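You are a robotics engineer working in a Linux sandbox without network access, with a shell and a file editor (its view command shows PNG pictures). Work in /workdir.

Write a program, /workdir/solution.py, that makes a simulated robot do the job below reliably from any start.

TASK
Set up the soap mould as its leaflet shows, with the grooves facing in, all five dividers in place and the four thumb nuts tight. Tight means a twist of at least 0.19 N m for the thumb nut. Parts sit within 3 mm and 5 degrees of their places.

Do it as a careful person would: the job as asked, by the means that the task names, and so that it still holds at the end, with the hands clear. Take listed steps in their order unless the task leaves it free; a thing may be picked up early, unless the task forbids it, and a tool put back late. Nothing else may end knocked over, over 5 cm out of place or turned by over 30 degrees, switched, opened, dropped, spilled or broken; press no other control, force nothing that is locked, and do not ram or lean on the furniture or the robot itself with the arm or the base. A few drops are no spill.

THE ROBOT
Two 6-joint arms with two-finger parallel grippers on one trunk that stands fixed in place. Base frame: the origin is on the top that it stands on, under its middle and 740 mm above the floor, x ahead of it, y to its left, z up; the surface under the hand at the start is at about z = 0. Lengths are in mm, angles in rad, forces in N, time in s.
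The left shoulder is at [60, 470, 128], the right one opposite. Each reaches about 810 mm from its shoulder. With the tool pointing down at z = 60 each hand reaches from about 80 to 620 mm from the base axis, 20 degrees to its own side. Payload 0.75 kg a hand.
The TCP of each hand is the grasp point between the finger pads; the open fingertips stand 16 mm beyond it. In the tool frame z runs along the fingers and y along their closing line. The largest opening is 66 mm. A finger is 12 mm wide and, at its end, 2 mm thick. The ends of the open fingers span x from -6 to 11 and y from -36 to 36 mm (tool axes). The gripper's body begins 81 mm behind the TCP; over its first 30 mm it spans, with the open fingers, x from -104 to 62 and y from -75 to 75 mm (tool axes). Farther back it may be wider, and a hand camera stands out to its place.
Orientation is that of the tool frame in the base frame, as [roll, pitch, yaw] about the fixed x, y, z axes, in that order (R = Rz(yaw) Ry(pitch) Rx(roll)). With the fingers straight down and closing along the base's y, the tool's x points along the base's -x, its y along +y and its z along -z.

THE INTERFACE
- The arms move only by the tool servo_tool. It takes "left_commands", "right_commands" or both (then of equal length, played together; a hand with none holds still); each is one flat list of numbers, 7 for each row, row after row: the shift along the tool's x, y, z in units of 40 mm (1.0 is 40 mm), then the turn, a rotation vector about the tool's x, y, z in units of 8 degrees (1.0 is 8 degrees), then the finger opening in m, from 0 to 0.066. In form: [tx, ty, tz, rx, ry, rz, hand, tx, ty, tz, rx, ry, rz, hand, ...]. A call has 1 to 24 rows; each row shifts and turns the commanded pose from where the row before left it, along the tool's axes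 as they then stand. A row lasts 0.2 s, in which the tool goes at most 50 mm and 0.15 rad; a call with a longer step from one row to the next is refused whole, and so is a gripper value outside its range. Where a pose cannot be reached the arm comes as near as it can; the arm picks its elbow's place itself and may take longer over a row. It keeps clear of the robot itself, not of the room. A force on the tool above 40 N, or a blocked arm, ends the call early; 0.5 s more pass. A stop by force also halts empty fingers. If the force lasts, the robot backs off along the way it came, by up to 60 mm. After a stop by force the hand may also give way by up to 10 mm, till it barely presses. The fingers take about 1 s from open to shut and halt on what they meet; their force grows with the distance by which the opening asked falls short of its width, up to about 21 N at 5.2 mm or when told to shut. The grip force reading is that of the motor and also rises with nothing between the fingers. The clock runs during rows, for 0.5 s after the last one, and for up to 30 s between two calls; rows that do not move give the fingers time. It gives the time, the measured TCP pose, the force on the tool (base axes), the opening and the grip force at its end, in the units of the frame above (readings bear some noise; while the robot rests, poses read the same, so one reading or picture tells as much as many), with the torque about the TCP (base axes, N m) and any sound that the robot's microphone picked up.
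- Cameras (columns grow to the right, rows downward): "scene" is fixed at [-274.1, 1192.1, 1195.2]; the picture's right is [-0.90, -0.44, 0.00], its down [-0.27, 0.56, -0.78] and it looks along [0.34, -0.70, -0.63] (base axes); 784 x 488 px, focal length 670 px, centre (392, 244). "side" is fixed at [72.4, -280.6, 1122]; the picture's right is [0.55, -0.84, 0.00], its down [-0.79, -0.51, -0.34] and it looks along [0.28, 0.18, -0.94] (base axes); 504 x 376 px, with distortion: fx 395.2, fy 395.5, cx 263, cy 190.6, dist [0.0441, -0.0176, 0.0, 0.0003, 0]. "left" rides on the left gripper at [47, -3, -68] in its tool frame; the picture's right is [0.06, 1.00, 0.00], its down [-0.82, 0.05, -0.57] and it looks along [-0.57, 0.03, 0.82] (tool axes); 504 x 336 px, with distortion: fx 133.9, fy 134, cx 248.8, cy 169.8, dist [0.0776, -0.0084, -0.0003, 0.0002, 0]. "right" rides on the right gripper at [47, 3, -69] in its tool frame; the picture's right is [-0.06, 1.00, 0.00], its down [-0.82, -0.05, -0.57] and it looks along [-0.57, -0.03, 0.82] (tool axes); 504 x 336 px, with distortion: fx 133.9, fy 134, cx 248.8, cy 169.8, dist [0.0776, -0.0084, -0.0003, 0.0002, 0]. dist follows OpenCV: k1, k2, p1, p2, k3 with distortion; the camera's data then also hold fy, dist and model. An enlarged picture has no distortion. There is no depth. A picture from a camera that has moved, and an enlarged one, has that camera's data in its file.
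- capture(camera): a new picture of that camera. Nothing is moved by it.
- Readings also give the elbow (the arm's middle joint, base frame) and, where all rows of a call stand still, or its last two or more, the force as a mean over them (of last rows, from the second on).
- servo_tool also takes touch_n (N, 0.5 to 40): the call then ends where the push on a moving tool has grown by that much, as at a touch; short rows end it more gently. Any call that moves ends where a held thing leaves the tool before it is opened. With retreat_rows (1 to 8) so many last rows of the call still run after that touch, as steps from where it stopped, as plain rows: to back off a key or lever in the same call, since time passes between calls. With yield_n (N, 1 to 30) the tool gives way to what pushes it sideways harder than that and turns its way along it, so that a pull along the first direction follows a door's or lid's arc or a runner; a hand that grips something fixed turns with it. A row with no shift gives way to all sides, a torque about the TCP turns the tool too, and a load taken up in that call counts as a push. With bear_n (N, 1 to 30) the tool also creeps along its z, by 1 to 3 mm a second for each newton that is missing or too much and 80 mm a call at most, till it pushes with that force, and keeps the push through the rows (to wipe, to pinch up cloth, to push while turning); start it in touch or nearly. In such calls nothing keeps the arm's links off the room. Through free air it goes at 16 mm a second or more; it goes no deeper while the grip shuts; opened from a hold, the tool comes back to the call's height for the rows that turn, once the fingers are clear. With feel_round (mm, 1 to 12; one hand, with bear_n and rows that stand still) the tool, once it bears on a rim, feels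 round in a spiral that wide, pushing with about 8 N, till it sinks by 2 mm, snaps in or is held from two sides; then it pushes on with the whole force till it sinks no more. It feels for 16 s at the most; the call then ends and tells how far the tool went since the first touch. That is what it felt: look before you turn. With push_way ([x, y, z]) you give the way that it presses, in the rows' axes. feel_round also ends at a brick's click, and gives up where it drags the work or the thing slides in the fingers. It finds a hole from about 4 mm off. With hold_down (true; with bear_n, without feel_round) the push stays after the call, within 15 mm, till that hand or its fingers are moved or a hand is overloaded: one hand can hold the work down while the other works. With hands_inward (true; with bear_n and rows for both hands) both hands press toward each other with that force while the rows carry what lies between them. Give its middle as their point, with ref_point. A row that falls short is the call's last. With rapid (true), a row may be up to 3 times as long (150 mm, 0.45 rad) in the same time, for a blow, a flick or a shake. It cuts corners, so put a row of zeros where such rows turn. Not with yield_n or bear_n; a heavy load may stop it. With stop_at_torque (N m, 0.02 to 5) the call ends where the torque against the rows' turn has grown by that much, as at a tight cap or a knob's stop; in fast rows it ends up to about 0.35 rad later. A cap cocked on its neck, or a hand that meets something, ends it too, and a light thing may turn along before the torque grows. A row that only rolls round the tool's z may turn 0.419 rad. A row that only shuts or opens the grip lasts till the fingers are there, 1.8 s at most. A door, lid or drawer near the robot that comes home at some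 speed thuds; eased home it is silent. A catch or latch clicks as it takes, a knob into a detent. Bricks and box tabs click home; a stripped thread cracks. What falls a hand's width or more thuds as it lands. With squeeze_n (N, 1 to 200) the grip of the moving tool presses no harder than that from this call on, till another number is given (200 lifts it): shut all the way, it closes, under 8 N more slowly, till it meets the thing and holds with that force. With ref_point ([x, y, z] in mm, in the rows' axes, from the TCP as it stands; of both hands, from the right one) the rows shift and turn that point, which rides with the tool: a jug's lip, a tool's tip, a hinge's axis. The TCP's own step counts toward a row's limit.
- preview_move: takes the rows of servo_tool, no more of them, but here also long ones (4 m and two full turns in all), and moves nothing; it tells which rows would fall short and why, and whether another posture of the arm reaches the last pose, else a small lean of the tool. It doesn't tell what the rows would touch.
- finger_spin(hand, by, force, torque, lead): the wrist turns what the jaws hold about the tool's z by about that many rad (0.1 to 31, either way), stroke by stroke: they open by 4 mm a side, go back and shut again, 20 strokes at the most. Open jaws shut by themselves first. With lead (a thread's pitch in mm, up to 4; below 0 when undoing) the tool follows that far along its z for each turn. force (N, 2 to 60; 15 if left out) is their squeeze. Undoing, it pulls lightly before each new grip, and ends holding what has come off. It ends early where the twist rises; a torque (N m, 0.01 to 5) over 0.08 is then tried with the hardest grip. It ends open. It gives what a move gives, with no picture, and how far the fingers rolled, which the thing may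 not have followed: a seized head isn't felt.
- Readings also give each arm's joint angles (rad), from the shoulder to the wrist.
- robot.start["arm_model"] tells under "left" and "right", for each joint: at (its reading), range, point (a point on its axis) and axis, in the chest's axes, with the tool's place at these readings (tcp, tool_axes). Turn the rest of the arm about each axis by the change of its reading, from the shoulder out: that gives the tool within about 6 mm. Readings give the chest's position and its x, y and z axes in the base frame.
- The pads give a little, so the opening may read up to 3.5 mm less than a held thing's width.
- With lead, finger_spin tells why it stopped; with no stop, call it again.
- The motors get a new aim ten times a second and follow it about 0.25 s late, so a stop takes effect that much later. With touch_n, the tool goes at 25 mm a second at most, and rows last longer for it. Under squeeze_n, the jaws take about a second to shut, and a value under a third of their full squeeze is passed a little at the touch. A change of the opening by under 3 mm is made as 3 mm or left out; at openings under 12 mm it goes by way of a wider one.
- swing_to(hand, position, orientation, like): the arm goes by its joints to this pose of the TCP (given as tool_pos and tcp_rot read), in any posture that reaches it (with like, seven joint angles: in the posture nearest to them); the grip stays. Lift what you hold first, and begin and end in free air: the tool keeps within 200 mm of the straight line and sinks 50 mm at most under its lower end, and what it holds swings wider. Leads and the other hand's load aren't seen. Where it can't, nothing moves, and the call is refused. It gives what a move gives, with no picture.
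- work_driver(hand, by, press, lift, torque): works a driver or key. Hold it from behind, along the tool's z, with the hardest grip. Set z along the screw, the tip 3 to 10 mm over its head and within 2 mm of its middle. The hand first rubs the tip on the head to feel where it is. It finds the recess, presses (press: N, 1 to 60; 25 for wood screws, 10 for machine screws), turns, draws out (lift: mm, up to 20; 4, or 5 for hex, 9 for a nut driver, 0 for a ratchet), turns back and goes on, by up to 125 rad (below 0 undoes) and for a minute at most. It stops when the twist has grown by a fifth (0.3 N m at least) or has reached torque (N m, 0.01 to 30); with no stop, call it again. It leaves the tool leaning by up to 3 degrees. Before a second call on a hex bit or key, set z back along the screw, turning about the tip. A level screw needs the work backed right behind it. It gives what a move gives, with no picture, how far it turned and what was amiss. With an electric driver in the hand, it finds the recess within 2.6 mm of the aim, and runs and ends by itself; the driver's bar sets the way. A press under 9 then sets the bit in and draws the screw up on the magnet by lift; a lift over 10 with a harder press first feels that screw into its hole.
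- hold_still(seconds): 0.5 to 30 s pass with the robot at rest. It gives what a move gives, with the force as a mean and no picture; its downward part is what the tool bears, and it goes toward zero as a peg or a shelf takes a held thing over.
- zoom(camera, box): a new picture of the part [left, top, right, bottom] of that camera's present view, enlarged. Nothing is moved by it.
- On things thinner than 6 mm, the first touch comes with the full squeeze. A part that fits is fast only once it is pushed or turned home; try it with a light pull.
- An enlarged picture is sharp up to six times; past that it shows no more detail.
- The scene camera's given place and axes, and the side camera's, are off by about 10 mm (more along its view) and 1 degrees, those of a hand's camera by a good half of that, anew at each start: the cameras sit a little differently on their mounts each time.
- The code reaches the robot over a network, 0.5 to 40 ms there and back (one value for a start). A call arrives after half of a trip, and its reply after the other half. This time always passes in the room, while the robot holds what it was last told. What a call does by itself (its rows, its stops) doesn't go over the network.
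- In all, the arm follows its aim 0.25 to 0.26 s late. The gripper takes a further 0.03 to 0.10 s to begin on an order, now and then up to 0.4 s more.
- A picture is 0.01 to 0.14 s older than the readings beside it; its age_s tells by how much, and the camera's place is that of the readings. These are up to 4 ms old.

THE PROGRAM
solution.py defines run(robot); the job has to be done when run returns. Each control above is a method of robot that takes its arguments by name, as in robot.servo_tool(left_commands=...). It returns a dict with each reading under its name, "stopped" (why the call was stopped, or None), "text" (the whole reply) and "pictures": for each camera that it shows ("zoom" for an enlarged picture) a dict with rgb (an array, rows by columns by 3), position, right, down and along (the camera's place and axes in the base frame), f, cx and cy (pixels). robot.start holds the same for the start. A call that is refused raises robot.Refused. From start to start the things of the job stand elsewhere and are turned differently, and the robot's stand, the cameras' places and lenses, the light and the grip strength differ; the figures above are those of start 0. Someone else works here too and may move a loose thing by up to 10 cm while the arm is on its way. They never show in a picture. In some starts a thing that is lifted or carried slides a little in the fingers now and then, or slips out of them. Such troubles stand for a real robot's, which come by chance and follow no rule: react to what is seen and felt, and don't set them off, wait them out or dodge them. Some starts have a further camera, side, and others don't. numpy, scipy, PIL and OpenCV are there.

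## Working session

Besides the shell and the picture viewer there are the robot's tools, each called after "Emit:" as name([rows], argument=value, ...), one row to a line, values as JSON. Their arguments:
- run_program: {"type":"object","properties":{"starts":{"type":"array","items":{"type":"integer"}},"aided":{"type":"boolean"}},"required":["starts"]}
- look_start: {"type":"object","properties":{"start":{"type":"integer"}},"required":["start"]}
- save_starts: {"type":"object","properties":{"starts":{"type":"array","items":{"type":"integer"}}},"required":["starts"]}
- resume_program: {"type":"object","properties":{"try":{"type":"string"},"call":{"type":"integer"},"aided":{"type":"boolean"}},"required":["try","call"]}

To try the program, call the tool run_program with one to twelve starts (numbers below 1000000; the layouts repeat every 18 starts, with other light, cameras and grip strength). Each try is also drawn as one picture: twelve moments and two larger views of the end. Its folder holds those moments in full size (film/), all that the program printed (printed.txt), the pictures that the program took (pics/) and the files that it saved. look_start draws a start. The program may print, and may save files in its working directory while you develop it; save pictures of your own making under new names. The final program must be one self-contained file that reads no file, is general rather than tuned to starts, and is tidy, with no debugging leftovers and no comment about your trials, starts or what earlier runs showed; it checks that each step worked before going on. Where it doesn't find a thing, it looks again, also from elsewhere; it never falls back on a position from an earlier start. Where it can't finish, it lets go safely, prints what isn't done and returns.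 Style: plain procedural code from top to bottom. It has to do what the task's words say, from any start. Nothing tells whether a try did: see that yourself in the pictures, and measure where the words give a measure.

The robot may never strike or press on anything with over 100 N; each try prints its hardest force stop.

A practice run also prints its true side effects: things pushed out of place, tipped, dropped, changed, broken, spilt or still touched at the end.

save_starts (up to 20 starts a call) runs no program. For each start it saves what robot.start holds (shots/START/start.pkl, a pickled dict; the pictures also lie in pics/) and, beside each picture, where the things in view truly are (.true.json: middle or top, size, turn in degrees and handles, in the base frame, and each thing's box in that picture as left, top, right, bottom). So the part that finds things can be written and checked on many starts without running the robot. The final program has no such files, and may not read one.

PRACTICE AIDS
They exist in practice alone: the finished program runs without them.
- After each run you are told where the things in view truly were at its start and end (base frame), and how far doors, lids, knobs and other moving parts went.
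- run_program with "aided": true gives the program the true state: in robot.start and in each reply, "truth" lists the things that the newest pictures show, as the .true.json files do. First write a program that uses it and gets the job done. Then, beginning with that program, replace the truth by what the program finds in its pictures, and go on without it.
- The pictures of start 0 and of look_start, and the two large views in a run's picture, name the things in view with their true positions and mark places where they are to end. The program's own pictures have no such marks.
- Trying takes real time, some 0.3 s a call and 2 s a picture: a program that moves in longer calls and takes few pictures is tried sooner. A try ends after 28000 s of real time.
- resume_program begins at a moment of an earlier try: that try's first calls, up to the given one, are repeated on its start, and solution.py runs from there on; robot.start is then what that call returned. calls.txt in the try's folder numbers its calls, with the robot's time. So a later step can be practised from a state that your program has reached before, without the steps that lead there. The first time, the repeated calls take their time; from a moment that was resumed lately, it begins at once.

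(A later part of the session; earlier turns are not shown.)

```bash
cd /workdir && cat src/c_fit.py src/g_plan.py
```

```text
# ---------------------------------------------------------------- fitting shapes to pictures
# Cameras and things hang on frames; a frame has a pose in its parent and a belief about it.

def new_frame(T, parent=None):
    return Record(T=T.copy(), parent=parent, mean=T.copy(), cov=np.eye(6))


def believe(frame, T, mm, degrees):
    """Expect the frame at T, give or take so much along and about its parent's axes."""
    axes = np.kron(np.eye(2), T[:3, :3])
    sigma = np.r_[np.broadcast_to(mm, 3), np.broadcast_to(degrees, 3) * DEG]
    frame.T, frame.mean, frame.cov = T.copy(), T.copy(), axes.T @ np.diag(sigma ** 2) @ axes
    return frame


def chain(frame):
    return [frame] + chain(frame.parent) if frame else []


def world(frame):
    return world(frame.parent) @ frame.T if frame else np.eye(4)


def new_thing(kind, T):
    return Record(kind=kind, shapes=SHAPES[kind], frame=new_frame(T), place=None, examined=False, shown=0, match=0)


def new_view(picture, frame, white, balls):
    """A picture with its camera's frame, and the balls (in that frame) that stand for the robot."""
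    rgb = cv2.GaussianBlur((picture["rgb"] / white).astype(np.float32), (0, 0), 0.7)
    return Record(frame=frame, rgb=rgb, grain=float(np.median(norm(rgb[::4, 2::4] - rgb[::4, :-2:4]))) / 2,
                  f=picture["f"], centre=np.array([picture["cx"], picture["cy"]]) - 0.5,
                  size=np.array(rgb.shape[1::-1]), balls=balls[norm(balls[:, :3]) > balls[:, 3] + 3])


def looks_like(rgb, colour):
    """How much each pixel looks like that material, from 0 to 1."""
    red, green, blue = np.moveaxis(np.log(rgb + 6), -1, 0)
    warm, deep, light = red - green, green - blue, (rgb[..., 0] + rgb[..., 1] + rgb[..., 2]) / 3
    hue, tint = warm / np.maximum(deep, 0.05), abs(warm + deep)
    if colour == "blue":
        return ramp(-warm - deep, 0.3, 0.55)
    if colour == "yellow":
        return ramp(deep, 0.45, 0.8) * ramp(hue, 0.48, 0.33)
    if colour == "wood":
        return ramp(deep, 0.15, 0.27) * ramp(hue, 0.2, 0.32) * ramp(hue, 0.95, 0.72) * ramp(light, 8, 25)
    if colour == "brown":
        return ramp(warm, 0.08, 0.18) * ramp(hue, 0.6, 0.85)
    if colour == "black":
        return ramp(light, 90, 45) * ramp(tint, 0.9, 0.5)
    return ramp(tint, 0.45, 0.25) * {"grey": ramp(light, 25, 45), "white": ramp(light, 50, 110), "steel": 0.8}[colour]


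def project(view, points):
    local = apply(inv(world(view.frame)), points)
    return local[..., :2] / np.maximum(local[..., 2:], 1e-3) * view.f + view.centre


def sample(image, uv):
    uv = uv.astype(np.float32)
    return cv2.remap(image, uv[..., 0], uv[..., 1], cv2.INTER_LINEAR)


def hidden(view, points, things):
    """Which points the robot or the things hide from the view."""
    C = world(view.frame)
    local = apply(inv(C), points)
    depth = unit(local) @ view.balls[:, :3].T
    inside = (view.balls[:, :3] ** 2).sum(1) - depth ** 2 < view.balls[:, 3] ** 2
    out = (inside & (depth > 0) & (depth < norm(local)[:, None])).any(1)
    for thing in things:
        back = inv(world(thing.frame))
        start = apply(back, C[:3, 3])
        ray = (apply(back, points) - start + 1e-9).T[:, None]
        low, high = (BOXES[thing.kind] + [[0.3], [-0.3]] - start).transpose(1, 2, 0)[..., None]
        near, far = np.minimum(low / ray, high / ray).max(0), np.maximum(low / ray, high / ray).min(0)
        out |= ((near < far) & (near < 1) & (far > 0)).any(0)
    return out


def outline(shape, eye):
    """All edge points of a shape for an eye in its own frame."""
    edges = [shape.edges]
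    for x, y, radius, z0, z1 in shape.shafts:
        towards = (eye - (x, y, 0)) * (1, 1, 0)
        sine = min(radius / norm(towards), 0.99)
        z = np.arange(z0 + 0.8, z1 - 0.5, 0.5)[:, None]
        for side in (-1, 1):
            out = sine * unit(towards) + side * np.sqrt(1 - sine ** 2) * np.cross(Z, unit(towards))
            rows = (x, y, 0) + radius * out + z * Z, Z, out + unit(towards) / 4, out - unit(towards) / 4
            edges.append(np.stack(np.broadcast_arrays(*rows), 1))
    return np.concatenate(edges)


def seen_edges(view, thing, shape, blockers):
    """The edge points of one of a thing's shapes that the view should show, 5 pixels apart."""
    T = world(thing.frame)
    eye = apply(inv(T), world(view.frame)[:3, 3])
    edges = outline(shape, eye)
    facing = np.einsum("nkj,nj->nk", edges[:, 2:], unit(eye - edges[:, 0]))
    points = apply(T, edges[:, 0])
    uv = project(view, points)
    along = project(view, points + 0.5 * edges[:, 1] @ T[:3, :3].T) - uv
    keep = np.flatnonzero((facing.max(1) > 0.03) & (uv > 3).all(1) & (uv < view.size - 4).all(1))
    keep = keep[np.diff(np.cumsum(norm(along[keep])) // 5, prepend=-1) > 0]
    keep = keep[~hidden(view, points[keep], blockers)]
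    points, uv = points[keep], uv[keep]
    normal = unit(along[keep])[:, ::-1] * (1, -1)
    outward = project(view, points + 0.1 * edges[keep, 2:].sum(1) @ T[:3, :3].T) - uv
    normal *= np.where((normal * outward).sum(1) < 0, -1, 1)[:, None]
    return Record(points=points, uv=uv, normal=normal, rim=facing[keep].min(1) < 0.03, colour=shape.colour)


def edge_slopes(view, thing, seen, free):
    """How far each edge point moves along its normal as the free frames move."""
    C = world(view.frame)
    local = apply(inv(C), seen.points)
    pull = np.c_[seen.normal, -(seen.normal * local[:, :2]).sum(1) / local[:, 2]] * view.f / local[:, 2:]
    pull = pull @ C[:3, :3].T
    columns = []
    for frame in free:
        sign = any(f is frame for f in chain(thing.frame)) - any(f is frame for f in chain(view.frame))
        W = world(frame)
        columns += [sign * pull @ W[:3, :3], sign * np.cross(seen.points - W[:3, 3], pull) @ W[:3, :3]]
    return np.hstack(columns)


def edge_candidates(view, seen, reach):
    """For each edge point the best picture edges along its normal: offsets and merits."""
    widest = int(reach.max()) + 3
    steps = np.arange(-widest, widest + 1)
    uv = seen.uv[:, None] + steps[:, None] * seen.normal[:, None]
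    side = 1.5 * seen.normal[:, None, ::-1] * (1, -1)
    left, middle, right = (sample(view.rgb, uv + k * side) for k in (-1, 0, 1))
    strip = (left + middle + right) / 3
    slope = np.gradient(strip, axis=1)
    across, along = norm(slope), norm(right - left) / 3
    merit = np.clip(across - 1.5 * along - view.grain, 0, None) / (across + 0.008 * strip.sum(-1) + 0.6)
    own = looks_like(strip, seen.colour)
    inner, outer = np.roll(own, 2, 1), np.roll(own, -2, 1)
    merit *= np.where(seen.rim[:, None], (0.1 + 0.9 * inner) * (1 - 0.5 * outer), 0.1 + 0.6 * np.minimum(inner, outer))
    if seen.colour in ("white", "black"):
        brighter_outside = slope.sum(-1) > 0
        merit *= np.where(seen.rim[:, None] & (brighter_outside == (seen.colour == "white")), 0.2, 1)
    before, after = np.roll(across, 1, 1), np.roll(across, -1, 1)
    merit *= (across > before) & (across >= after) & (abs(steps) <= reach[:, None])
    offset = steps + 0.5 * (after - before) / np.maximum(2 * across - before - after, 1e-9)
    best = np.argsort(-merit * np.exp(-(steps / reach[:, None]) ** 2), 1)[:, :5]
    return np.clip(np.take_along_axis(offset, best, 1), -widest, widest), np.take_along_axis(merit, best, 1)


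def solve_edges(slopes, offsets, merits, blur, weight, info, away, starts, widths):
    """Robust linear fit from several starts; returns the best step, its information and its support."""
    steps, rows = starts, slopes * np.sqrt(weight)[:, None]
    outer = (rows[:, :, None] * rows[:, None]).reshape(len(rows), -1)
    for width in widths:
        sigma = np.hypot(blur, width)
        miss = offsets - (steps @ slopes.T)[..., None]
        like = merits * np.exp(-0.5 * (miss / sigma[:, None]) ** 2)
        share = like / (like.sum(-1, keepdims=True) + 0.15) / sigma[:, None] ** 2
        H = (share.sum(-1) @ outer).reshape(-1, *info.shape) + info
        pull = ((share * miss).sum(-1) * weight) @ slopes - (steps + away) @ info
        steps = steps + np.linalg.solve(H, pull[..., None])[..., 0]
    miss = offsets - (steps @ slopes.T)[..., None]
    support = (merits * np.exp(-0.5 * (miss / (1.5 * blur[:, None])) ** 2)).max(-1)
    score = 3 * support @ weight - 0.5 * (((steps + away) @ info) * (steps + away)).sum(1)
    best = np.argmax(score)
    return steps[best], H[best], support[best]


def fit(views, things, free, blockers, tries=24, rounds=3):
    """Move the free frames till the things' edges lie on those in the views.

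    Leaves each free frame's uncertainty in .spread, and on each thing how many edge
    points were in view (.shown) and how well the pictures bore them out (.match).
    """
    info = np.zeros((6 * len(free),) * 2)
    for k, frame in enumerate(free):
        info[6 * k:6 * k + 6, 6 * k:6 * k + 6] = np.linalg.inv(frame.cov)
    cov = prior = np.linalg.inv(info)
    rng = np.random.default_rng(0)
    for n in range(rounds):
        found = []
        for view in views:
            for k, thing, shape in [(k, thing, shape) for k, thing in enumerate(things) for shape in thing.shapes]:
                seen = seen_edges(view, thing, shape, blockers)
                if len(seen.uv) >= 3:
                    slopes = edge_slopes(view, thing, seen, free)
                    sigma = np.sqrt(((slopes @ (cov + prior / 30 ** n)) * slopes).sum(1))
                    offsets, merits = edge_candidates(view, seen, np.clip(2.5 * sigma + 3, 3, 60))
                    blur = np.hypot(0.6, shape.rough * view.f / norm(seen.points - world(view.frame)[:3, 3]))
                    weight = np.full(len(blur), 0.4 / np.sqrt(1 + len(blur) / 80))
                    found.append((slopes, offsets, merits, blur, weight, np.minimum(sigma, 25), np.full(len(blur), k)))
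        if not found:
            support = owner = np.zeros(0)
            break
        slopes, offsets, merits, blur, weight, sigma, owner = map(np.concatenate, zip(*found))
        away = np.concatenate([to_vec(inv(frame.mean) @ frame.T) for frame in free])
        starts = rng.standard_normal((tries if n == 0 else 1, len(info))) @ np.linalg.cholesky(prior).T
        starts[0] = 0
        widths = [sigma * s for s in (0.6, 0.5, 0.4, 0.3, 0.2, 0.15, 0.1, 0.05, 0.02, 0, 0)]
        step, H, support = solve_edges(slopes, offsets, merits, blur, weight, info, away, starts, widths)
        cov = np.linalg.inv(H)
        for k, frame in enumerate(free):
            frame.T = frame.T @ from_vec(step[6 * k:6 * k + 6])
    for k, frame in enumerate(free):
        frame.spread = cov[6 * k:6 * k + 6, 6 * k:6 * k + 6]
    for k, thing in enumerate(things):
        thing.shown = int((owner == k).sum())
        thing.match = float(support[owner == k].sum() / max(thing.shown, 1))



# ---------------------------------------------------------------- planning
# A part gets to its goal in legs. Each leg is one arm with one grip, and ends at the goal,
# on a free spot where the part can stand, or in the air where the other hand takes it.

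HOVER = 45
PRESS = 7       # how far below a part's top the soft arm is aimed to drag it


def new_grip(T, width, cost, final):
    return Record(T=T @ pose(-PAD), width=width, cost=cost, final=final)


def slab_grips(kind, offsets, depth):
    grips = []
    for side_up, x, facing, lean in product((0, 90, 180, 270), offsets, (0, 180), range(-48, 49, 8)):
        wide, deep = HALF[kind][1:] if side_up % 180 == 0 else HALF[kind][:0:-1]
        z = max(deep - depth, 4 - deep + 5 * abs(np.sin(lean * DEG)))
        T = pose(R=turn(side_up * DEG * X)) @ hand_pose(x, 0, z, facing, lean)
        grips.append(new_grip(T, 2 * wide, (lean / 50) ** 2 + (x / 40) ** 2, side_up == 0))
    return grips


GRIPS = {"long wall": slab_grips("long wall", (-27, -14, 14, 27), 12),
         "short wall": slab_grips("short wall", (-38, -9, 0, 9, 38), 12),
         "long divider": slab_grips("long divider", (-30, -14, 14, 30), 8),
         "short divider": slab_grips("short divider", (-40, -8, 0, 8, 40), 7),
         "bar": slab_grips("bar", (-25, 0, 25), 7),
         "lid": [new_grip(hand_pose(0, 0, 15, facing, lean), 28.6, (lean / 25) ** 2, True)
                 for facing, lean in product(range(0, 360, 15), range(-32, 33, 8))],
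         "nut": [new_grip(hand_pose(0, 0, 1.5 - 2 * (lean == 0), facing, lean) @ pose((lean == 0) * X), 25.2,
                          abs(lean) / 150, lean == 0)
                 for facing, lean in product(range(0, 360, 15), range(-180, 180, 12))]}


def new_place(T, use, cost, number=None):
    return Record(frame=new_frame(T, cell.base.frame if use == "goal" else None), use=use, cost=cost, number=number)


def free_spots(part):
    """Places where the part could stand clear of everything else."""
    heights, margin = height_map(others(part), TABLE), np.ones((13, 13), np.uint8)
    firm = height_map([thing for thing in others(part) if thing.kind in ("mat", "base", "lid")], TABLE)
    free = (cv2.dilate(heights, margin) - cv2.erode(firm, margin) < 0.5) & (heights < LID_TOP + 4)
    rests = [(np.eye(4), 3)] + [(pose(R=turn(lean * DEG * Y)), 5) for lean in (90, 180) if part.kind == "nut"]
    spots = []
    for (rest, cost), x, y, yaw in product(rests, range(-140, 200, 35), range(-175, 246, 35), range(0, 360, 45)):
        points = apply(level(x, y, 0, yaw) @ rest, BULK[part.kind][:, :3])
        under = map_at(heights, TABLE, points)
        if (points[:, :2] > (-165, -195)).all() and map_at(free, TABLE, points).all() and np.ptp(under) < 0.5:
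            T = level(x, y, under[0] - points[:, 2].min(), yaw) @ rest
            spots.append(new_place(T, "rest", cost + np.hypot(x, y) / 400))
    return sorted(spots, key=lambda spot: norm(spot.frame.T[:2, 3]))[:120 * len(rests) + 120]


def meeting_points():
    middle = sum(shoulder_of(arm) for arm in cell.arms) / 2
    return [new_place(level(-40, middle[1], 150, yaw) @ pose(R=turn(side_up * DEG * X)), "air", 7)
            for yaw, side_up in product(range(0, 360, 45), range(0, 360, 45))]


def open_goals(kind):
    """The places that are still empty. Where a rod is at the end of the reach, its nut goes on leaning a little."""
    goals = []
    for number in open_numbers(kind):
        T = JOB[kind][number]
        if kind == "nut":
            wrist = T[:3, 3] + (HAND + 35) * Z
            home = min((apply(inv(cell.base.frame.T), shoulder_of(arm)) - wrist for arm in cell.arms), key=norm)
            T = turned(T, np.clip((norm(home) - 595) / HAND, 0, 0.08) * unit(np.cross(Z, home)), T[:3, 3])
        spins = {"nut": range(0, 360, 30), "long wall": [0], "short wall": [0]}.get(kind, (0, 180))
        goals += [new_place(T @ level(0, 0, 0, spin), "goal", 0, number) for spin in spins]
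    return goals


def way_is_clear(part, place):
    """Whether no other loose part lies in this place or above it."""
    spine = apply(world(place.frame), np.linspace(-X, X, 21) * HALF[part.kind][0])
    balls = np.array([(x, y, z + height, 3) for x, y, z in spine for height in range(0, LEDGES[part.kind][0], 8)])
    return clearance(balls, [other for other in loose_parts(JOB) if other is not part]) > 0


def strain(arm, tools):
    """How awkward each of these tool poses is for the arm; infinite where it is out of reach."""
    span = norm(wrist_of(tools) - shoulder_of(arm))
    cost, near = np.full(span.shape, np.inf), (span < 602) & (span > 220) & (tools[..., 2, 2] < -0.55)
    if near.any():
        q = joints_for(arm, tools[near])
        slack = np.minimum(q - JOINT_LOW, JOINT_HIGH - q).min(-1)
        cost[near] = np.where(slack < 0, np.inf, ramp(slack, 0.25, 0) ** 2 + 3 * ramp(span[near], 560, 602) ** 3)
    return cost + (1 + tools[..., 2, 2])


def failed_before(tools):
    """How often something has failed at each of these tool poses."""
    near = [(norm(tools[:, :3, 3] - T[:3, 3]) < 12) & (tools[:, :3, 0] @ T[:3, 0] > 0.95) for T in cell.failed]
    return sum(near, np.zeros(len(tools)))


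def leg_costs(part, grips, place):
    """For each arm and grip, the cost of having the part at this place; poses that failed before cost more."""
    tools = world(place.frame) @ np.array([grip.T for grip in grips])
    raised = tools.copy()
    raised[:, 2, 3] += {"goal": LEDGES[part.kind][0] + 8, "air": 0}.get(place.use, HOVER)
    cost = np.array([grip.cost / 4 if place.use != "goal" else grip.cost if grip.final else np.inf for grip in grips])
    return [cost + 1.2 * failed_before(tools) + strain(arm, np.array([tools, raised])).max(0) for arm in cell.arms]


def approach_opening(grip):
    return min(grip.width + 14, 66)


def crowding(arm, part, grip, place):
    """The cost of how near the hand comes to other things when it has the part at this place."""
    T = world(place.frame) @ grip.T
    balls = np.vstack([moved_balls(T, hand_balls(approach_opening(grip))), link_balls(arm, T)[:6]])
    if min(clearance(balls + (0, 0, height, 0), others(part)) for height in (1, 24)) < 0:
        return np.inf
    balls[:, 3] = np.minimum(1.4 * balls[:, 3], balls[:, 3] + 5)
    least = min(clearance(balls + (0, 0, height, 0), others(part)) for height in (6, 24))
    return 2 * ramp(least, 6, 0) ** 2 + 8 * ramp(least, 1, -3)


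def hands_apart(giver, taker):
    return ball_gap(*(moved_balls(grip.T, hand_balls(approach_opening(grip))) for grip in (giver, taker))) > 14


def plan_legs(part, holder=None):
    """The cost of bringing the part to an open goal, and the cheapest legs (arm, grip, place).

    A part that an arm holds already begins with that arm and the grip that it has.
    """
    grips = ([holder.grip] if holder else []) + GRIPS[part.kind]
    places = [new_place(world(part.frame), "start", np.inf)]
    places += [goal for goal in open_goals(part.kind) if way_is_clear(part, goal)]
    if "divider" not in part.kind:
        places += free_spots(part)
    if part.kind not in ("lid", "nut"):
        places += meeting_points()
    use, toll = np.array([place.use for place in places]), np.array([place.cost for place in places])
    cost, checked = np.stack([leg_costs(part, grips, place) for place in places], -1), set()
    if holder:
        first = int(holder is cell.arms[1])
        cost[:, :, 0], cost[first, 0, 0], checked = np.inf, 0, {(first, 0, 0)}
    for _ in range(1500):
        ahead = np.where(use == "goal", 0, np.inf) * np.ones((2, 1))
        for _ in range(4):
            leaving = cost + (ahead + toll)[:, None]
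            taking = cost + leaving.min(2, keepdims=True)
            best = taking.min(1)
            ahead = np.where(use == "goal", 0, np.where(use == "air", best[::-1], best.min(0)))
        if not np.isfinite(ahead[0, 0]):
            break
        legs, steps, at, sound = [], [], 0, True
        while use[at] != "goal" and sound:
            a = 1 - a if use[at] == "air" else best[:, at].argmin()
            g = taking[a, :, at].argmin()
            if use[at] == "air" and not hands_apart(legs[-1][1], grips[g]):
                cost[a, g, at], sound = np.inf, False
            steps += [(a, g, at), (a, g, leaving[a, g].argmin())]
            at = steps[-1][2]
            legs.append((cell.arms[a], grips[g], places[at]))
        fresh = set(steps) - checked
        for a, g, p in fresh:
            cost[a, g, p] += crowding(cell.arms[a], part, grips[g], places[p])
        checked |= fresh
        if sound and not fresh:
            return ahead[0, 0], legs
    return np.inf, []


def roomy_shifts(part):
    """Shifts along the ground that would give a hemmed-in part more room, the best first."""
    points = apply(part.frame.T, BULK[part.kind][:, :3])
    open_ground = height_map(others(part), TABLE) < max(points[:, 2].min(), MAT_TOP) + 4
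    room = cv2.distanceTransform(open_ground.astype(np.uint8), cv2.DIST_L2, 3) * CELL

    def worth(shift):
        gaps = np.array([map_at(room, TABLE, points + share * shift) for share in (0.3, 0.6, 1)])
        return np.minimum(gaps[-1], 45).mean() - 100 * np.mean(gaps == 0) - norm(shift) / 20
    shifts = [length * turn(heading * DEG * Z)[0] for length in (30, 50) for heading in range(0, 360, 15)]
    return sorted(shifts, key=worth, reverse=True)


def plan_drag(part):
    """The arm, the pose of its shut fingers on top of a hemmed-in part, and the shift to drag that part by; or None."""
    P, leans = part.frame.T, [0 * X] + [0.4 * turn(heading * DEG * Z)[0] for heading in range(0, 360, 45)]
    top = P[:3, 3] + (HALF[part.kind] / (abs(P[2, :3]) + 1e-6)).min() * Z
    for shift, along in product(roomy_shifts(part)[:12], np.array([0, -0.3, 0.3]) * HALF[part.kind][0]):
        tip = top + along * P[:3, 0]
        tools = np.array([turned(hand_pose(*tip, facing) @ pose((-PAD[0], 0, -16)), lean, tip)
                          for facing, lean in product(range(0, 360, 45), leans)])
        stations = [[shifted(T, d) for T in tools] for d in (HOVER * Z, 0 * Z, shift)]
        costs = np.array([strain(arm, np.array(stations)).max(0) + failed_before(tools) for arm in cell.arms])
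        for a, k in sorted(zip(*np.nonzero(costs < 1)), key=lambda choice: costs[choice]):
            balls = np.vstack([moved_balls(tools[k], hand_balls(0)), link_balls(cell.arms[a], tools[k])[:6]])
            if all(clearance(balls + (*d, 0), others(part)) > 1.5 for d in (0 * Z, 25 * Z, shift / 2, shift)):
                return cell.arms[a], tools[k], shift
    return None
```

```bash
cd /workdir && for n in 83 1003; do echo "=== $n"; grep -nE "DROP|RESULT|ORACLE|PUSH|push|STOPPED|LOST|PLAN|CARRY|left [0-9]|CHANGED|closed|ledge" runs/037_start$n/log.txt | cut -c1-200 | tail -60; done; grep -n -B6 STOPPED.*40 runs/037_start1009/log.txt | cut -c1-260
```

```text
=== 83
218:   closed 15.4 24.9
222:CARRY long wall 0.4 l[x13 l24]>goal(75,-0,47 y90 t0)
231:   ledge 76 76 1.2 [ 1.2 -7. ]
235:   left 1.2 1.3 truth [76. -1. 47.] y90 t0 est-truth [ 0.3 -0.   0.6] y89.9 t0.8
237:PUSH long wall left [133.35 -11.28  16.9 ] [129.88 -11.28  40.81] [ 0.39  0.   -0.92] [30.  0.  0.]
240:   at push [ 2.3 -2.2  3.1] [3.6, -4.9, 10.8]
241:   pushed [-6.4 -8.2  3.5] [-11.0, 10.3, 6.7]
243:   LOST long wall
287:  RESULT long wall ok 0 [([132.0, -10.0, 18.0], -86.0, 90), ([76.0, -1.0, 47.0], 90.0, 0)]
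289:PUSH long wall left [133.45 -11.01  16.83] [136.45  -4.78  39.57] [ 0.   -0.39 -0.92] [30.  0.  0.]
292:   at push [ 2.3 -3.1  1.5] [3.4, -0.5, 9.1]
293:   pushed [-3.2 -8.8  1.7] [-11.6, 7.4, 5.8]
295:   LOST long wall
331:  RESULT long wall bad 1 [([133.0, -10.0, 18.0], -86.0, 90), ([76.0, -1.0, 47.0], 90.0, 0)]
333:PLAN long wall [123.02 -12.66  43.44] 0.4 l[x-14 l16]>goal(-74,-1,47 y-90 t0)
340:   CHANGED 5.806316600633385 3.1371225517227113 truth [133. -10.  18.] y-86 t90 est-truth [-9.2 -8.2 27.1] y94.2 t4.2
342:PLAN long wall [123.77 -18.17  45.12] 0.4 l[x14 l16]>goal(-74,-0,47 y-90 t0)
349:   CHANGED 3.1352465800026255 3.1408668630326817 truth [133. -10.  18.] y-86 t90 est-truth [ -7.8 -11.   27. ] y-85.9 t8.4
351:PLAN long wall [125.17 -20.97  45.01] 0.4 l[x-14 l16]>goal(-74,-0,47 y-90 t0)
362:   closed 0.0 19.9
364:   LOST long wall
417:  RESULT long wall ok 0 [([133.0, -10.0, 18.0], -86.0, 90), ([76.0, -1.0, 47.0], 90.0, 0)]
419:PUSH long wall left [133.26 -11.    18.19] [130.98  -4.47  40.93] [ 0.28 -0.28 -0.92] [30.  0.  0.]
422:   at push [ 2.3 -4.   0.2] [0.6, -0.1, 10.6]
423:   pushed [ -4.3 -11.3   0.2] [-9.6, 6.2, 7.4]
425:   LOST long wall
469:  RESULT long wall ok 0 [([133.0, -10.0, 18.0], -86.0, 90), ([76.0, -1.0, 47.0], 90.0, 0)]
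471:PUSH long wall left [133.43 -11.14  17.82] [129.15  -3.85  39.74] [ 0.28 -0.28 -0.92] [30.  0.  0.]
474:   at push [ 2.2 -2.7  2. ] [0.3, 0.0, 11.3]
475:   pushed [ 0.3  0.3 -7.7] [-6.4, 5.6, 1.6]
477:   LOST long wall
526:  RESULT long wall ok 0 [([132.0, -10.0, 18.0], -86.0, 90), ([76.0, -1.0, 47.0], 90.0, 0)]
528:PUSH long wall left [133.18 -11.21  17.23] [125.9   -6.92  39.14] [ 0.28 -0.28 -0.92] [30.  0.  0.]
531:   at push [ 1.8 -1.   2.2] [-2.4, 3.4, 10.5]
532:   pushed [-5.8 -9.4  2.7] [-7.9, 4.2, 8.3]
534:   LOST long wall
581:  RESULT long wall ok 0 [([132.0, -10.0, 18.0], -86.0, 90), ([76.0, -1.0, 47.0], 90.0, 0)]
583:PUSH long wall left [133.35 -11.07  17.1 ] [131.23  -6.8   40.67] [ 0.   -0.39 -0.92] [30.  0.  0.]
586:   at push [ 1.9 -3.2  2.8] [5.3, -2.6, 12.2]
587:   pushed [ 0.4 -3.  -0.7] [-11.5, 7.4, 2.6]
589:   LOST long wall
639:  RESULT long wall ok 0 [([132.0, -10.0, 18.0], -86.0, 90), ([76.0, -1.0, 47.0], 90.0, 0)]
641:PUSH long wall left [133.36 -11.13  16.63] [128.83  -9.61  40.2 ] [ 0.28 -0.28 -0.92] [30.  0.  0.]
644:   at push [ 1.3 -2.4  2.8] [1.8, -1.8, 11.8]
645:   pushed [ 0.3  0.5 -8.2] [-4.0, 3.2, 2.3]
647:   LOST long wall
700:  RESULT long wall ok 0 [([131.0, -10.0, 18.0], -85.0, 90), ([75.0, -1.0, 47.0], 90.0, 0)]
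702:PUSH long wall left [131.53 -10.5   18.36] [129.08  -8.05  42.27] [ 0.28 -0.28 -0.92] [50.  0.  0.]
705:   at push [ 3.6 -3.3  1.8] [1.1, 0.6, 10.9]
706:   pushed [ -0.7  -0.2 -13. ] [-11.8, 10.0, 0.3]
708:   LOST long wall
752:  RESULT long wall ok 0 [([131.0, -10.0, 18.0], -85.0, 90), ([75.0, -1.0, 47.0], 90.0, 0)]
754:PUSH long wall right [131.63 -10.4   18.03] [127.34 -17.68  39.94] [ 0.28  0.28 -0.92] [50.  0.  0.]
757:   at push [2.2 2.7 1.8] [5.3, 6.4, 11.0]
758:   pushed [ -3.4  -1.4 -11.8] [-15.5, -17.4, -1.0]
760:   LOST long wall
810:  RESULT long wall ok 0 [([131.0, -10.0, 18.0], -85.0, 90), ([75.0, -1.0, 47.0], 90.0, 0)]
812:PUSH long wall right [131.47 -10.28  25.71] [124.18 -14.56  48.69] [ 0.28  0.28 -0.92] [30.  0.  0.]
815:   LOST long wall
859:  RESULT long wall ok 0 [([131.0, -10.0, 18.0], -85.0, 90), ([75.0, -1.0, 47.0], 90.0, 0)]
=== 1003
874:   left 1.6 21.5 truth [   0. -114.   70.] y0 t2 est-truth [-0.3  0.1  0.2] y-0.0 t2.2
877:   left 1.5 21.5 truth [   0. -114.   70.] y0 t2 est-truth [-0.4  0.3  0.3] y-0.1 t2.1
878:   LOST short wall
909:   left 1.8 22.4 truth [   0. -114.   70.] y0 t2 est-truth [ 0.2 -0.7  0.7] y0.2 t2.4
911:  RESULT short wall ok 0 [([16.0, -165.0, 32.0], 72.0, 92), ([0.0, -114.0, 70.0], 0.0, 2)]
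913:PLAN short wall [   0.25 -114.67   70.69] 0.0 r[x0 l0]>goal(-0,-113,52 y-0 t0)
924:   closed 15.1 26.2
928:CARRY short wall 0.0 r[x-0 l1]>goal(-0,-114,52 y-0 t0)
937:   ledge 56 56 1.2 [ 2.  -7.2]
941:   ledge 40 40 1.2 [ 1.6 -7.4]
945:   ledge 20 20 1.2 [ 0.8 -4.5]
949:   left 1.3 21.7 truth [   0. -114.   72.] y0 t4 est-truth [-0.4 -1.3 -0.6] y-0.2 t4.0
952:   left 1.4 22.6 truth [   0. -114.   72.] y0 t4 est-truth [-0.6 -1.1  0.1] y-0.1 t4.4
953:   LOST short wall
1004:   left 1.6 22.3 truth [   0. -114.   72.] y0 t4 est-truth [ 0.3 -0.7 -0.1] y0.0 t3.7
1006:  RESULT short wall ok 0 [([17.0, -170.0, 30.0], 72.0, 92), ([0.0, -114.0, 72.0], 0.0, 4)]
1008:PLAN short wall [   0.34 -114.7    71.9 ] 0.0 r[x0 l0]>goal(-0,-113,52 y-0 t0)
1019:   closed 15.1 25.7
1023:CARRY short wall 0.0 r[x-0 l1]>goal(-0,-113,52 y-0 t0)
1045:   ledge 56 56 1.2 [ 1.8 -7.1]
1049:   ledge 40 40 1.2 [ 0.9 -7.1]
1053:   ledge 20 20 1.2 [ 0.8 -4. ]
1057:   left 1.4 21.8 truth [   0. -114.   72.] y0 t3 est-truth [-0.7  0.3 -0.6] y-0.2 t2.9
1060:   left 1.4 22.2 truth [   0. -114.   72.] y0 t3 est-truth [-0.8  0.4 -0.3] y-0.1 t3.1
1061:   LOST short wall
1092:   left 2.0 21.5 truth [   0. -114.   72.] y0 t3 est-truth [ 0.1 -1.2 -1.3] y-0.1 t2.6
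1094:  RESULT short wall ok 0 [([17.0, -174.0, 30.0], 72.0, 92), ([0.0, -114.0, 72.0], 0.0, 3)]
1096:PLAN short wall [   0.08 -115.17   70.75] 0.0 r[x0 l0]>goal(-0,-113,52 y-0 t0)
1107:   closed 15.1 25.6
1111:CARRY short wall 0.0 r[x2 l1]>goal(-0,-113,52 y-0 t0)
1120:   ledge 56 56 1.2 [ 2.  -8.4]
1124:   ledge 40 40 1.2 [ 1.1 -8.2]
1128:   ledge 20 20 1.2 [ 1.  -4.2]
1132:   left 1.6 22.8 truth [   0. -114.   71.] y0 t3 est-truth [-0.2  0.2  0.1] y-0.1 t3.1
1135:   left 1.6 23.3 truth [   0. -114.   71.] y0 t3 est-truth [-0.3  0.4  0.4] y-0.1 t3.2
1136:   LOST short wall
1184:   left 1.7 23.2 truth [   0. -114.   71.] y0 t3 est-truth [ 0.7 -0.5  0.4] y0.0 t2.9
1186:  RESULT short wall ok 0 [([16.0, -175.0, 29.0], 71.0, 92), ([0.0, -114.0, 71.0], 0.0, 3)]
1188:PLAN short wall [   0.73 -114.5    71.4 ] 0.0 r[x0 l0]>goal(-0,-113,52 y-0 t0)
1199:   closed 15.1 25.9
1203:CARRY short wall 0.0 r[x1 l0]>goal(-0,-113,52 y-0 t0)
1212:   ledge 56 56 1.2 [ 0.8 -6.7]
1216:   ledge 40 40 1.2 [ 1.7 -9. ]
1220:   ledge 20 20 1.2 [ 0.5 -4.2]
1224:   left 1.4 23.1 truth [   1. -114.   71.] y0 t4 est-truth [-1.1  0.3  0. ] y-0.2 t3.8
1227:   left 1.4 23.0 truth [   1. -114.   71.] y0 t4 est-truth [-1.2  0.4 -0. ] y-0.2 t3.9
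1228:   LOST short wall
1259:   left 1.6 23.7 truth [   1. -114.   71.] y0 t4 est-truth [-0.6 -0.7  0.2] y-0.0 t3.8
1261:  RESULT short wall ok 0 [([17.0, -178.0, 29.0], 71.0, 92), ([1.0, -114.0, 71.0], 0.0, 4)]
1263:PLAN short wall [   0.37 -114.74   71.18] 0.0 r[x0 l0]>goal(-0,-113,52 y-0 t0)
1274:   closed 15.1 25.9
1278:CARRY short wall 0.0 r[x0 l1]>goal(-0,-113,52 y-0 t0)
1288:   ledge 56 56 1.2 [ 2.2 -8.4]
1292:   ledge 40 40 1.2 [ 1.7 -8.9]
1296:   ledge 20 20 1.2 [ 1.2 -4.1]
1300:   left 1.3 23.0 truth [   1. -114.   70.] y0 t3 est-truth [-0.9  0.4  0.2] y-0.2 t3.5
1303:   left 1.4 23.1 truth [   1. -114.   70.] y0 t3 est-truth [-0.8  0.5  0.3] y-0.2 t3.6
1304:   LOST short wall
1349:   left 1.8 23.7 truth [   1. -114.   70.] y0 t3 est-truth [-0.2 -0.4  0.6] y0.1 t3.6
1357:  RESULT short wall ok 0 [([16.0, -181.0, 29.0], 70.0, 92), ([1.0, -114.0, 70.0], 0.0, 3)]
```

```bash
cd /workdir && sed -n 60,154p src/b_shapes.py; diff old/g_plan_push.py src/g_plan.py; diff old/h_hand_push.py src/h_hand.py; cat v/b1.py; ls runs/03[47]*/s/*.pkl | wc -l; df -h /workdir | tail -1
```

```text
    return shape


def wall_shapes(half, top, ears_up, grooves):
    shape, body, lap = new_shape("wood"), half - 16.5, 20.1 - top
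    if ears_up:
        right, ear = [(body, -top), (body, lap), (half, lap), (half, top)], (lap, top)
    else:
        right, ear = [(half, -top), (half, lap), (body, lap), (body, top)], (-top, lap)
    add_slab(shape, right + [(-x, z) for x, z in right[::-1]], 8, [(g - 4.5, g + 4.5) for g in grooves])
    shape.boxes += [[(-body, -8, -top), (body, 8, top)], [(-half, -8, ear[0]), (half, 8, ear[1])]]
    for side in (-1, 1):
        add_ring(shape, (side * (half - 8), 0, ear[1]), 3.8, 1, -1)
        add_ring(shape, (side * (half - 8), 0, ear[0]), 3.8, -1, -1)
        for g in grooves:
            add_line(shape, (g + side * 4.5, 8, top), (g + side * 4.5, 2, top), Z, -side * X)
            add_line(shape, (g + side * 2.6, 8, -top), (g + side * 2.6, 8, top - 6), Y, -side * X)
    for g in grooves:
        add_line(shape, (g - 4.5, 2, top), (g + 4.5, 2, top), Z, Y)
    return [shape]


def divider_shapes(colour, half, slots, slots_up):
    shape, side = new_shape(colour), [(4.6, 16), (2.6, 11), (2.6, -0.8)]
    corners = [(-half, -16), (half, -16), (half, 16)]
    for s in slots[::-1]:
        corners += [(s + x, z) for x, z in side] + [(s - x, z) for x, z in side[::-1]]
    corners.append((-half, 16))
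    add_slab(shape, corners if slots_up else [(-x, -z) for x, z in corners], 2)
    shape.boxes.append([(-half, -2, -16), (half, 2, 16)])
    return [shape]


def bar_shapes():
    shape = block_shape("brown", 122, 8, -6, 6)
    for side in (-1, 1):
        for face in (-1, 1):
            add_ring(shape, (side * ROD_Y, 0, 6 * face), 3.8, face, -1)
    return [shape]


def lid_shapes():
    board, knob = block_shape("wood", 105, 83, -15.3, -5.6), new_shape("brown")
    board.boxes.append([(-100, -62, -21.5), (100, 62, -15.3)])
    add_shaft(knob, 0, 0, 11.7, -5.6, 13.5, rings=(-1,))
    add_shaft(knob, 0, 0, 14.3, 13.5, 21.5)
    return [board, knob]


def nut_shapes():
    shape = new_shape("black", rough=0.3)
    add_shaft(shape, 0, 0, 12.7, -2.9, 7.8, rings=(-1,))
    add_shaft(shape, 0, 0, 7.35, -8, -3.8, rings=(-1,))
    add_ring(shape, (0, 0, 8.2), 12, 1)
    for z, radius in ((8.2, 3.25), (-8, 4.25), (-3.8, 7.55)):
        add_ring(shape, (0, 0, z), radius, np.sign(z), undercut=3)
    return [shape]


def mat_shapes():
    shape = block_shape("grey", 180, 440, MAT_TOP - 0.2, MAT_TOP)
    shape.boxes.append([(-180, -440, 0), (180, 440, MAT_TOP)])
    return [shape]


def base_shapes():
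    rods = new_shape("steel")
    for x in (-ROD_X, ROD_X):
        for y in (-ROD_Y, ROD_Y):
            add_shaft(rods, x, y, 2.95, PLATE_TOP, ROD_TOP - 2, rings=(-1,))
            add_ring(rods, (x, y, ROD_TOP), 2, 1)
    return [block_shape("white", 94.8, 133.8, 14.2, PLATE_TOP), rods]


SHAPES = {"long wall": wall_shapes(122, 20, False, LONG_GROOVES),
          "short wall": wall_shapes(83, 25, True, SHORT_GROOVES),
          "long divider": divider_shapes("blue", 111, LONG_GROOVES, True),
          "short divider": divider_shapes("yellow", 72, SHORT_GROOVES, False),
          "lid": lid_shapes(), "bar": bar_shapes(), "nut": nut_shapes(), "base": base_shapes(),
          "mat": mat_shapes(), "leaflet": [block_shape("white", 210, 1, -148, 148)]}
BOXES = {kind: np.array([box for shape in shapes for box in shape.boxes], float) for kind, shapes in SHAPES.items()}
HALF = {kind: boxes[:, 1].max(0) for kind, boxes in BOXES.items()}

# The leaflet's steps, with the places on the base where the parts of each kind end.
JOB = {"long wall": [level(ROD_X, 0, 46.7, 90), level(-ROD_X, 0, 46.7, -90)],
       "short wall": [level(0, ROD_Y, 51.7, 180), level(0, -ROD_Y, 51.7, 0)],
       "long divider": [level(x, 0, 42.7, 90) for x in SHORT_GROOVES],
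       "short divider": [level(0, y, 42.7) for y in LONG_GROOVES],
       "lid": [level(0, 0, 82.3, 90)],
       "bar": [level(x, 0, 82.8, 90) for x in (ROD_X, -ROD_X)],
       "nut": [level(x, y, 96.9) for x in (ROD_X, -ROD_X) for y in (ROD_Y, -ROD_Y)]}
# The heights above its place at which a part can catch on a rod's tip or an edge.
LEDGES = {"long wall": [76], "short wall": [56, 40, 20], "long divider": [50], "short divider": [40, 31, 15],
          "lid": [10], "bar": [26], "nut": [14]}
THREAD = 6      # how high above its place a nut rests before it is turned
7a8
> PRESS = 7       # how far below a part's top the soft arm is aimed to drag it
172,176c173,176
< def likely_pushes(part):
<     """Pushes (start, shift) of a fingertip that would give a hemmed-in part more room, the best first."""
<     points, long_side = apply(part.frame.T, BULK[part.kind][:, :3]), part.frame.T[:3, 0]
<     middle, floor, pushes = points.mean(0), points[:, 2].min(), []
<     open_ground = height_map(others(part), TABLE) < max(floor, MAT_TOP) + 4
---
> def roomy_shifts(part):
>     """Shifts along the ground that would give a hemmed-in part more room, the best first."""
>     points = apply(part.frame.T, BULK[part.kind][:, :3])
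>     open_ground = height_map(others(part), TABLE) < max(points[:, 2].min(), MAT_TOP) + 4
178,211c178,199
<     for quarter in range(4):
<         way = turn(quarter * 90 * DEG * Z) @ unit(long_side * (1, 1, 0))
<         sideways = np.cross(Z, way)
<         along, across = (points - middle) @ way, (points - middle) @ sideways
<         spread = np.mean(along ** 2 + across ** 2)
<         for offset in np.linspace(across.min() + 7, across.max() - 7, int(np.ptp(across) / 15) + 1):
<             near = abs(across - offset) < 9
<             rear = near & (along < along[near].min() + 3)
<             low, high = points[rear, 2].min(), points[near, 2].max()
<             start = middle + (along[rear].min() - 3) * way + offset * sideways
<             start[2] = max(low - 1, (low + high) / 2 - 4)
<             share = np.maximum(spread + across * offset, 0) / (spread + offset ** 2)
<             for length in (30, 50, 75):
<                 gaps = map_at(room, TABLE, points + np.outer(length * share, way))
<                 gain = np.minimum(gaps, 50).mean() - 100 * np.mean(gaps == 0) - length / 50
<                 pushes.append((gain, start, length * way))
<     return [push[1:] for push in sorted(pushes, key=lambda push: -push[0])]
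< 
< 
< def plan_push(part):
<     """The arm, its tool's pose and the shift of the best push that shut fingers can make on a part; or None."""
<     for start, shift in likely_pushes(part):
<         heading, tip = np.arctan2(shift[1], shift[0]) / DEG, pose((-PAD[0], 0, -16))
<         leans = [0 * X] + [turn((heading + side) * DEG * Z) @ Y * 0.42 for side in range(0, 360, 90)]
<         tools = np.array([turned(hand_pose(*start, heading + facing) @ tip, lean, start)
<                           for facing, lean in product(range(0, 360, 90), leans)])
<         for arm in cell.arms:
<             stations = [[shifted(T, d) for T in tools] for d in (HOVER * Z, 0 * Z, shift)]
<             cost = strain(arm, np.array(stations)).max(0)
<             for T in tools[np.argsort(cost)[:np.isfinite(cost).sum()]]:
<                 balls = np.vstack([moved_balls(shifted(T, 2 * Z), hand_balls(0)), link_balls(arm, T)[:6]])
<                 if (clearance(balls, [part]) > -1.5 and not failed_before(T[None])[0] and
<                         all(clearance(balls + (*d, 0), others(part)) > 0 for d in (0 * Z, 25 * Z, shift / 2, shift))):
<                     return arm, T, shift
---
> 
>     def worth(shift):
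>         gaps = np.array([map_at(room, TABLE, points + share * shift) for share in (0.3, 0.6, 1)])
>         return np.minimum(gaps[-1], 45).mean() - 100 * np.mean(gaps == 0) - norm(shift) / 20
>     shifts = [length * turn(heading * DEG * Z)[0] for length in (30, 50) for heading in range(0, 360, 15)]
>     return sorted(shifts, key=worth, reverse=True)
> 
> 
> def plan_drag(part):
>     """The arm, the pose of its shut fingers on top of a hemmed-in part, and the shift to drag that part by; or None."""
>     P, leans = part.frame.T, [0 * X] + [0.4 * turn(heading * DEG * Z)[0] for heading in range(0, 360, 45)]
>     top = P[:3, 3] + (HALF[part.kind] / (abs(P[2, :3]) + 1e-6)).min() * Z
>     for shift, along in product(roomy_shifts(part)[:12], np.array([0, -0.3, 0.3]) * HALF[part.kind][0]):
>         tip = top + along * P[:3, 0]
>         tools = np.array([turned(hand_pose(*tip, facing) @ pose((-PAD[0], 0, -16)), lean, tip)
>                           for facing, lean in product(range(0, 360, 45), leans)])
>         stations = [[shifted(T, d) for T in tools] for d in (HOVER * Z, 0 * Z, shift)]
>         costs = np.array([strain(arm, np.array(stations)).max(0) + failed_before(tools) for arm in cell.arms])
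>         for a, k in sorted(zip(*np.nonzero(costs < 1)), key=lambda choice: costs[choice]):
>             balls = np.vstack([moved_balls(tools[k], hand_balls(0)), link_balls(cell.arms[a], tools[k])[:6]])
>             if all(clearance(balls + (*d, 0), others(part)) > 1.5 for d in (0 * Z, 25 * Z, shift / 2, shift)):
>                 return cell.arms[a], tools[k], shift
161,164c161,164
< def shove(part):
<     """Push a part that no grip can get round to where it has more room; tells whether that was tried."""
<     push = plan_push(part)
<     if not push:
---
> def drag_clear(part):
>     """Drag a part that no grip can get round to where it has room, fingertips on top; tells whether that was tried."""
>     drag = plan_drag(part)
>     if not drag:
166c166
<     arm, T, shift = push
---
>     arm, T, shift = drag
171c171
<     seen = travel(arm, shifted(T, 2 * HOVER * Z)) and inspect(arm, part, close_views(arm, part), 2.5, 1.5)
---
>     seen = travel(arm, shifted(T, HOVER * Z)) and inspect(arm, part, close_views(arm, part), 2.5, 1.5)
173d172
<         T = shifted(T, part.frame.T[:3, 3] - before[:3, 3])
175,178c174,175
<         move(arm, shifted(T, 20 * Z), 5)
<         inspect(arm, part, close_views(arm, part, False), 1, 0.5)
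<         for height in (10, 0):
<             move(arm, shifted(T, height * Z), 4)
---
>         pressed = shifted(T, part.frame.T[:3, 3] - before[:3, 3] - PRESS * Z)
>         drive(arm, straight(arm.frame.T, pressed, 4))
180c177
<         drive(arm, straight(T, shifted(T, shift), 4), touch_n=25)
---
>         drive(arm, straight(pressed, shifted(pressed, shift), 3))
182c179
<         move(arm, shifted(arm.frame.T, 2 * HOVER * Z - shift / 8), 6)
---
>         rise(arm, HOVER)
# offline finder benchmark on survey dumps: python v/b1.py part nparts | python v/b1.py start/dump ...
import sys,glob,io,contextlib
exec(open('dev.py').read())
cv2.setNumThreads(1)
def cases():
    out=[]
    for log in sorted(glob.glob('runs/03[4-9]_start*/log.txt')):
        new=False
        for l in open(log):
            if 'DROP' in l or 'left the tool' in l or 'PUSH' in l: new=True
            if 'DUMP' in l and new:
                new=False;out.append(os.path.dirname(log)+'/s/%04d.pkl'%int(l.split()[1]))
    return out
def lost_at(f):
    n=int(os.path.basename(f)[:-4]);p=np.zeros(3)
    for l in open(os.path.dirname(f)+'/../log.txt'):
        if 'DROP' in l or 'left the tool' in l: p=np.array(l.split('[')[-1].split(']')[0].split(),float)
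        if 'DUMP' in l and int(l.split()[1])==n: return p+np.random.default_rng(n).normal(0,15,3)
def judge(d):
    kind=d['kind'];res=[]
    for p in loose_parts([kind]):
        F=p.frame.T;es=[e for e in d['truth'] if e[0]==kind]
        e=min(es,key=lambda e:norm(e[1]-F[:3,3]));t=tilt(F)/DEG
        dt=abs(t-e[3]) if kind!='bar' else min(abs(t-e[3]),abs(180-t-e[3]))
        res.append((norm(e[1]-F[:3,3])<5 and dt<8,f"{F[:3,3].round()} t{t:.0f} m{p.match:.2f} | {e[1]} y{e[2]} t{e[3]}"))
    bad=[r[1] for r in res if not r[0]]
    return ('BAD '+'; '.join(bad) if bad else 'MISSING '+str([(e[1],e[2],e[3]) for e in d['truth'] if e[0]==kind]) if missing(kind) else 'ok '+' '.join(f"{p.match:.2f}" for p in loose_parts([kind])))
if __name__=='__main__':
    a=sys.argv[1:];verbose=not a[0].isdigit()
    C=cases()[int(a[0])::int(a[1])] if not verbose else [glob.glob('runs/*_start'+x.replace('/','/s/')+'.pkl')[-1] for x in a]
    for f in C:
        cell.lost=lost_at(f);d=undump(f);t=time.time();buf=io.StringIO()
        with contextlib.redirect_stdout(sys.stdout if verbose and os.environ.get('V') else buf): look_around=lambda kind:(take_stock(d['views'],kind),d['views'])[1];compare=lambda *a:0;look_again(d['kind'])
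        print(f.split('start')[1].replace('/s/','/')[:-4],d['kind'],f'{time.time()-t:.0f}s',judge(d),[k for k in JOB if missing(k) and k!=d['kind']] or '',flush=True)
348
/dev/vda        252G   35G   48G  42% /
```

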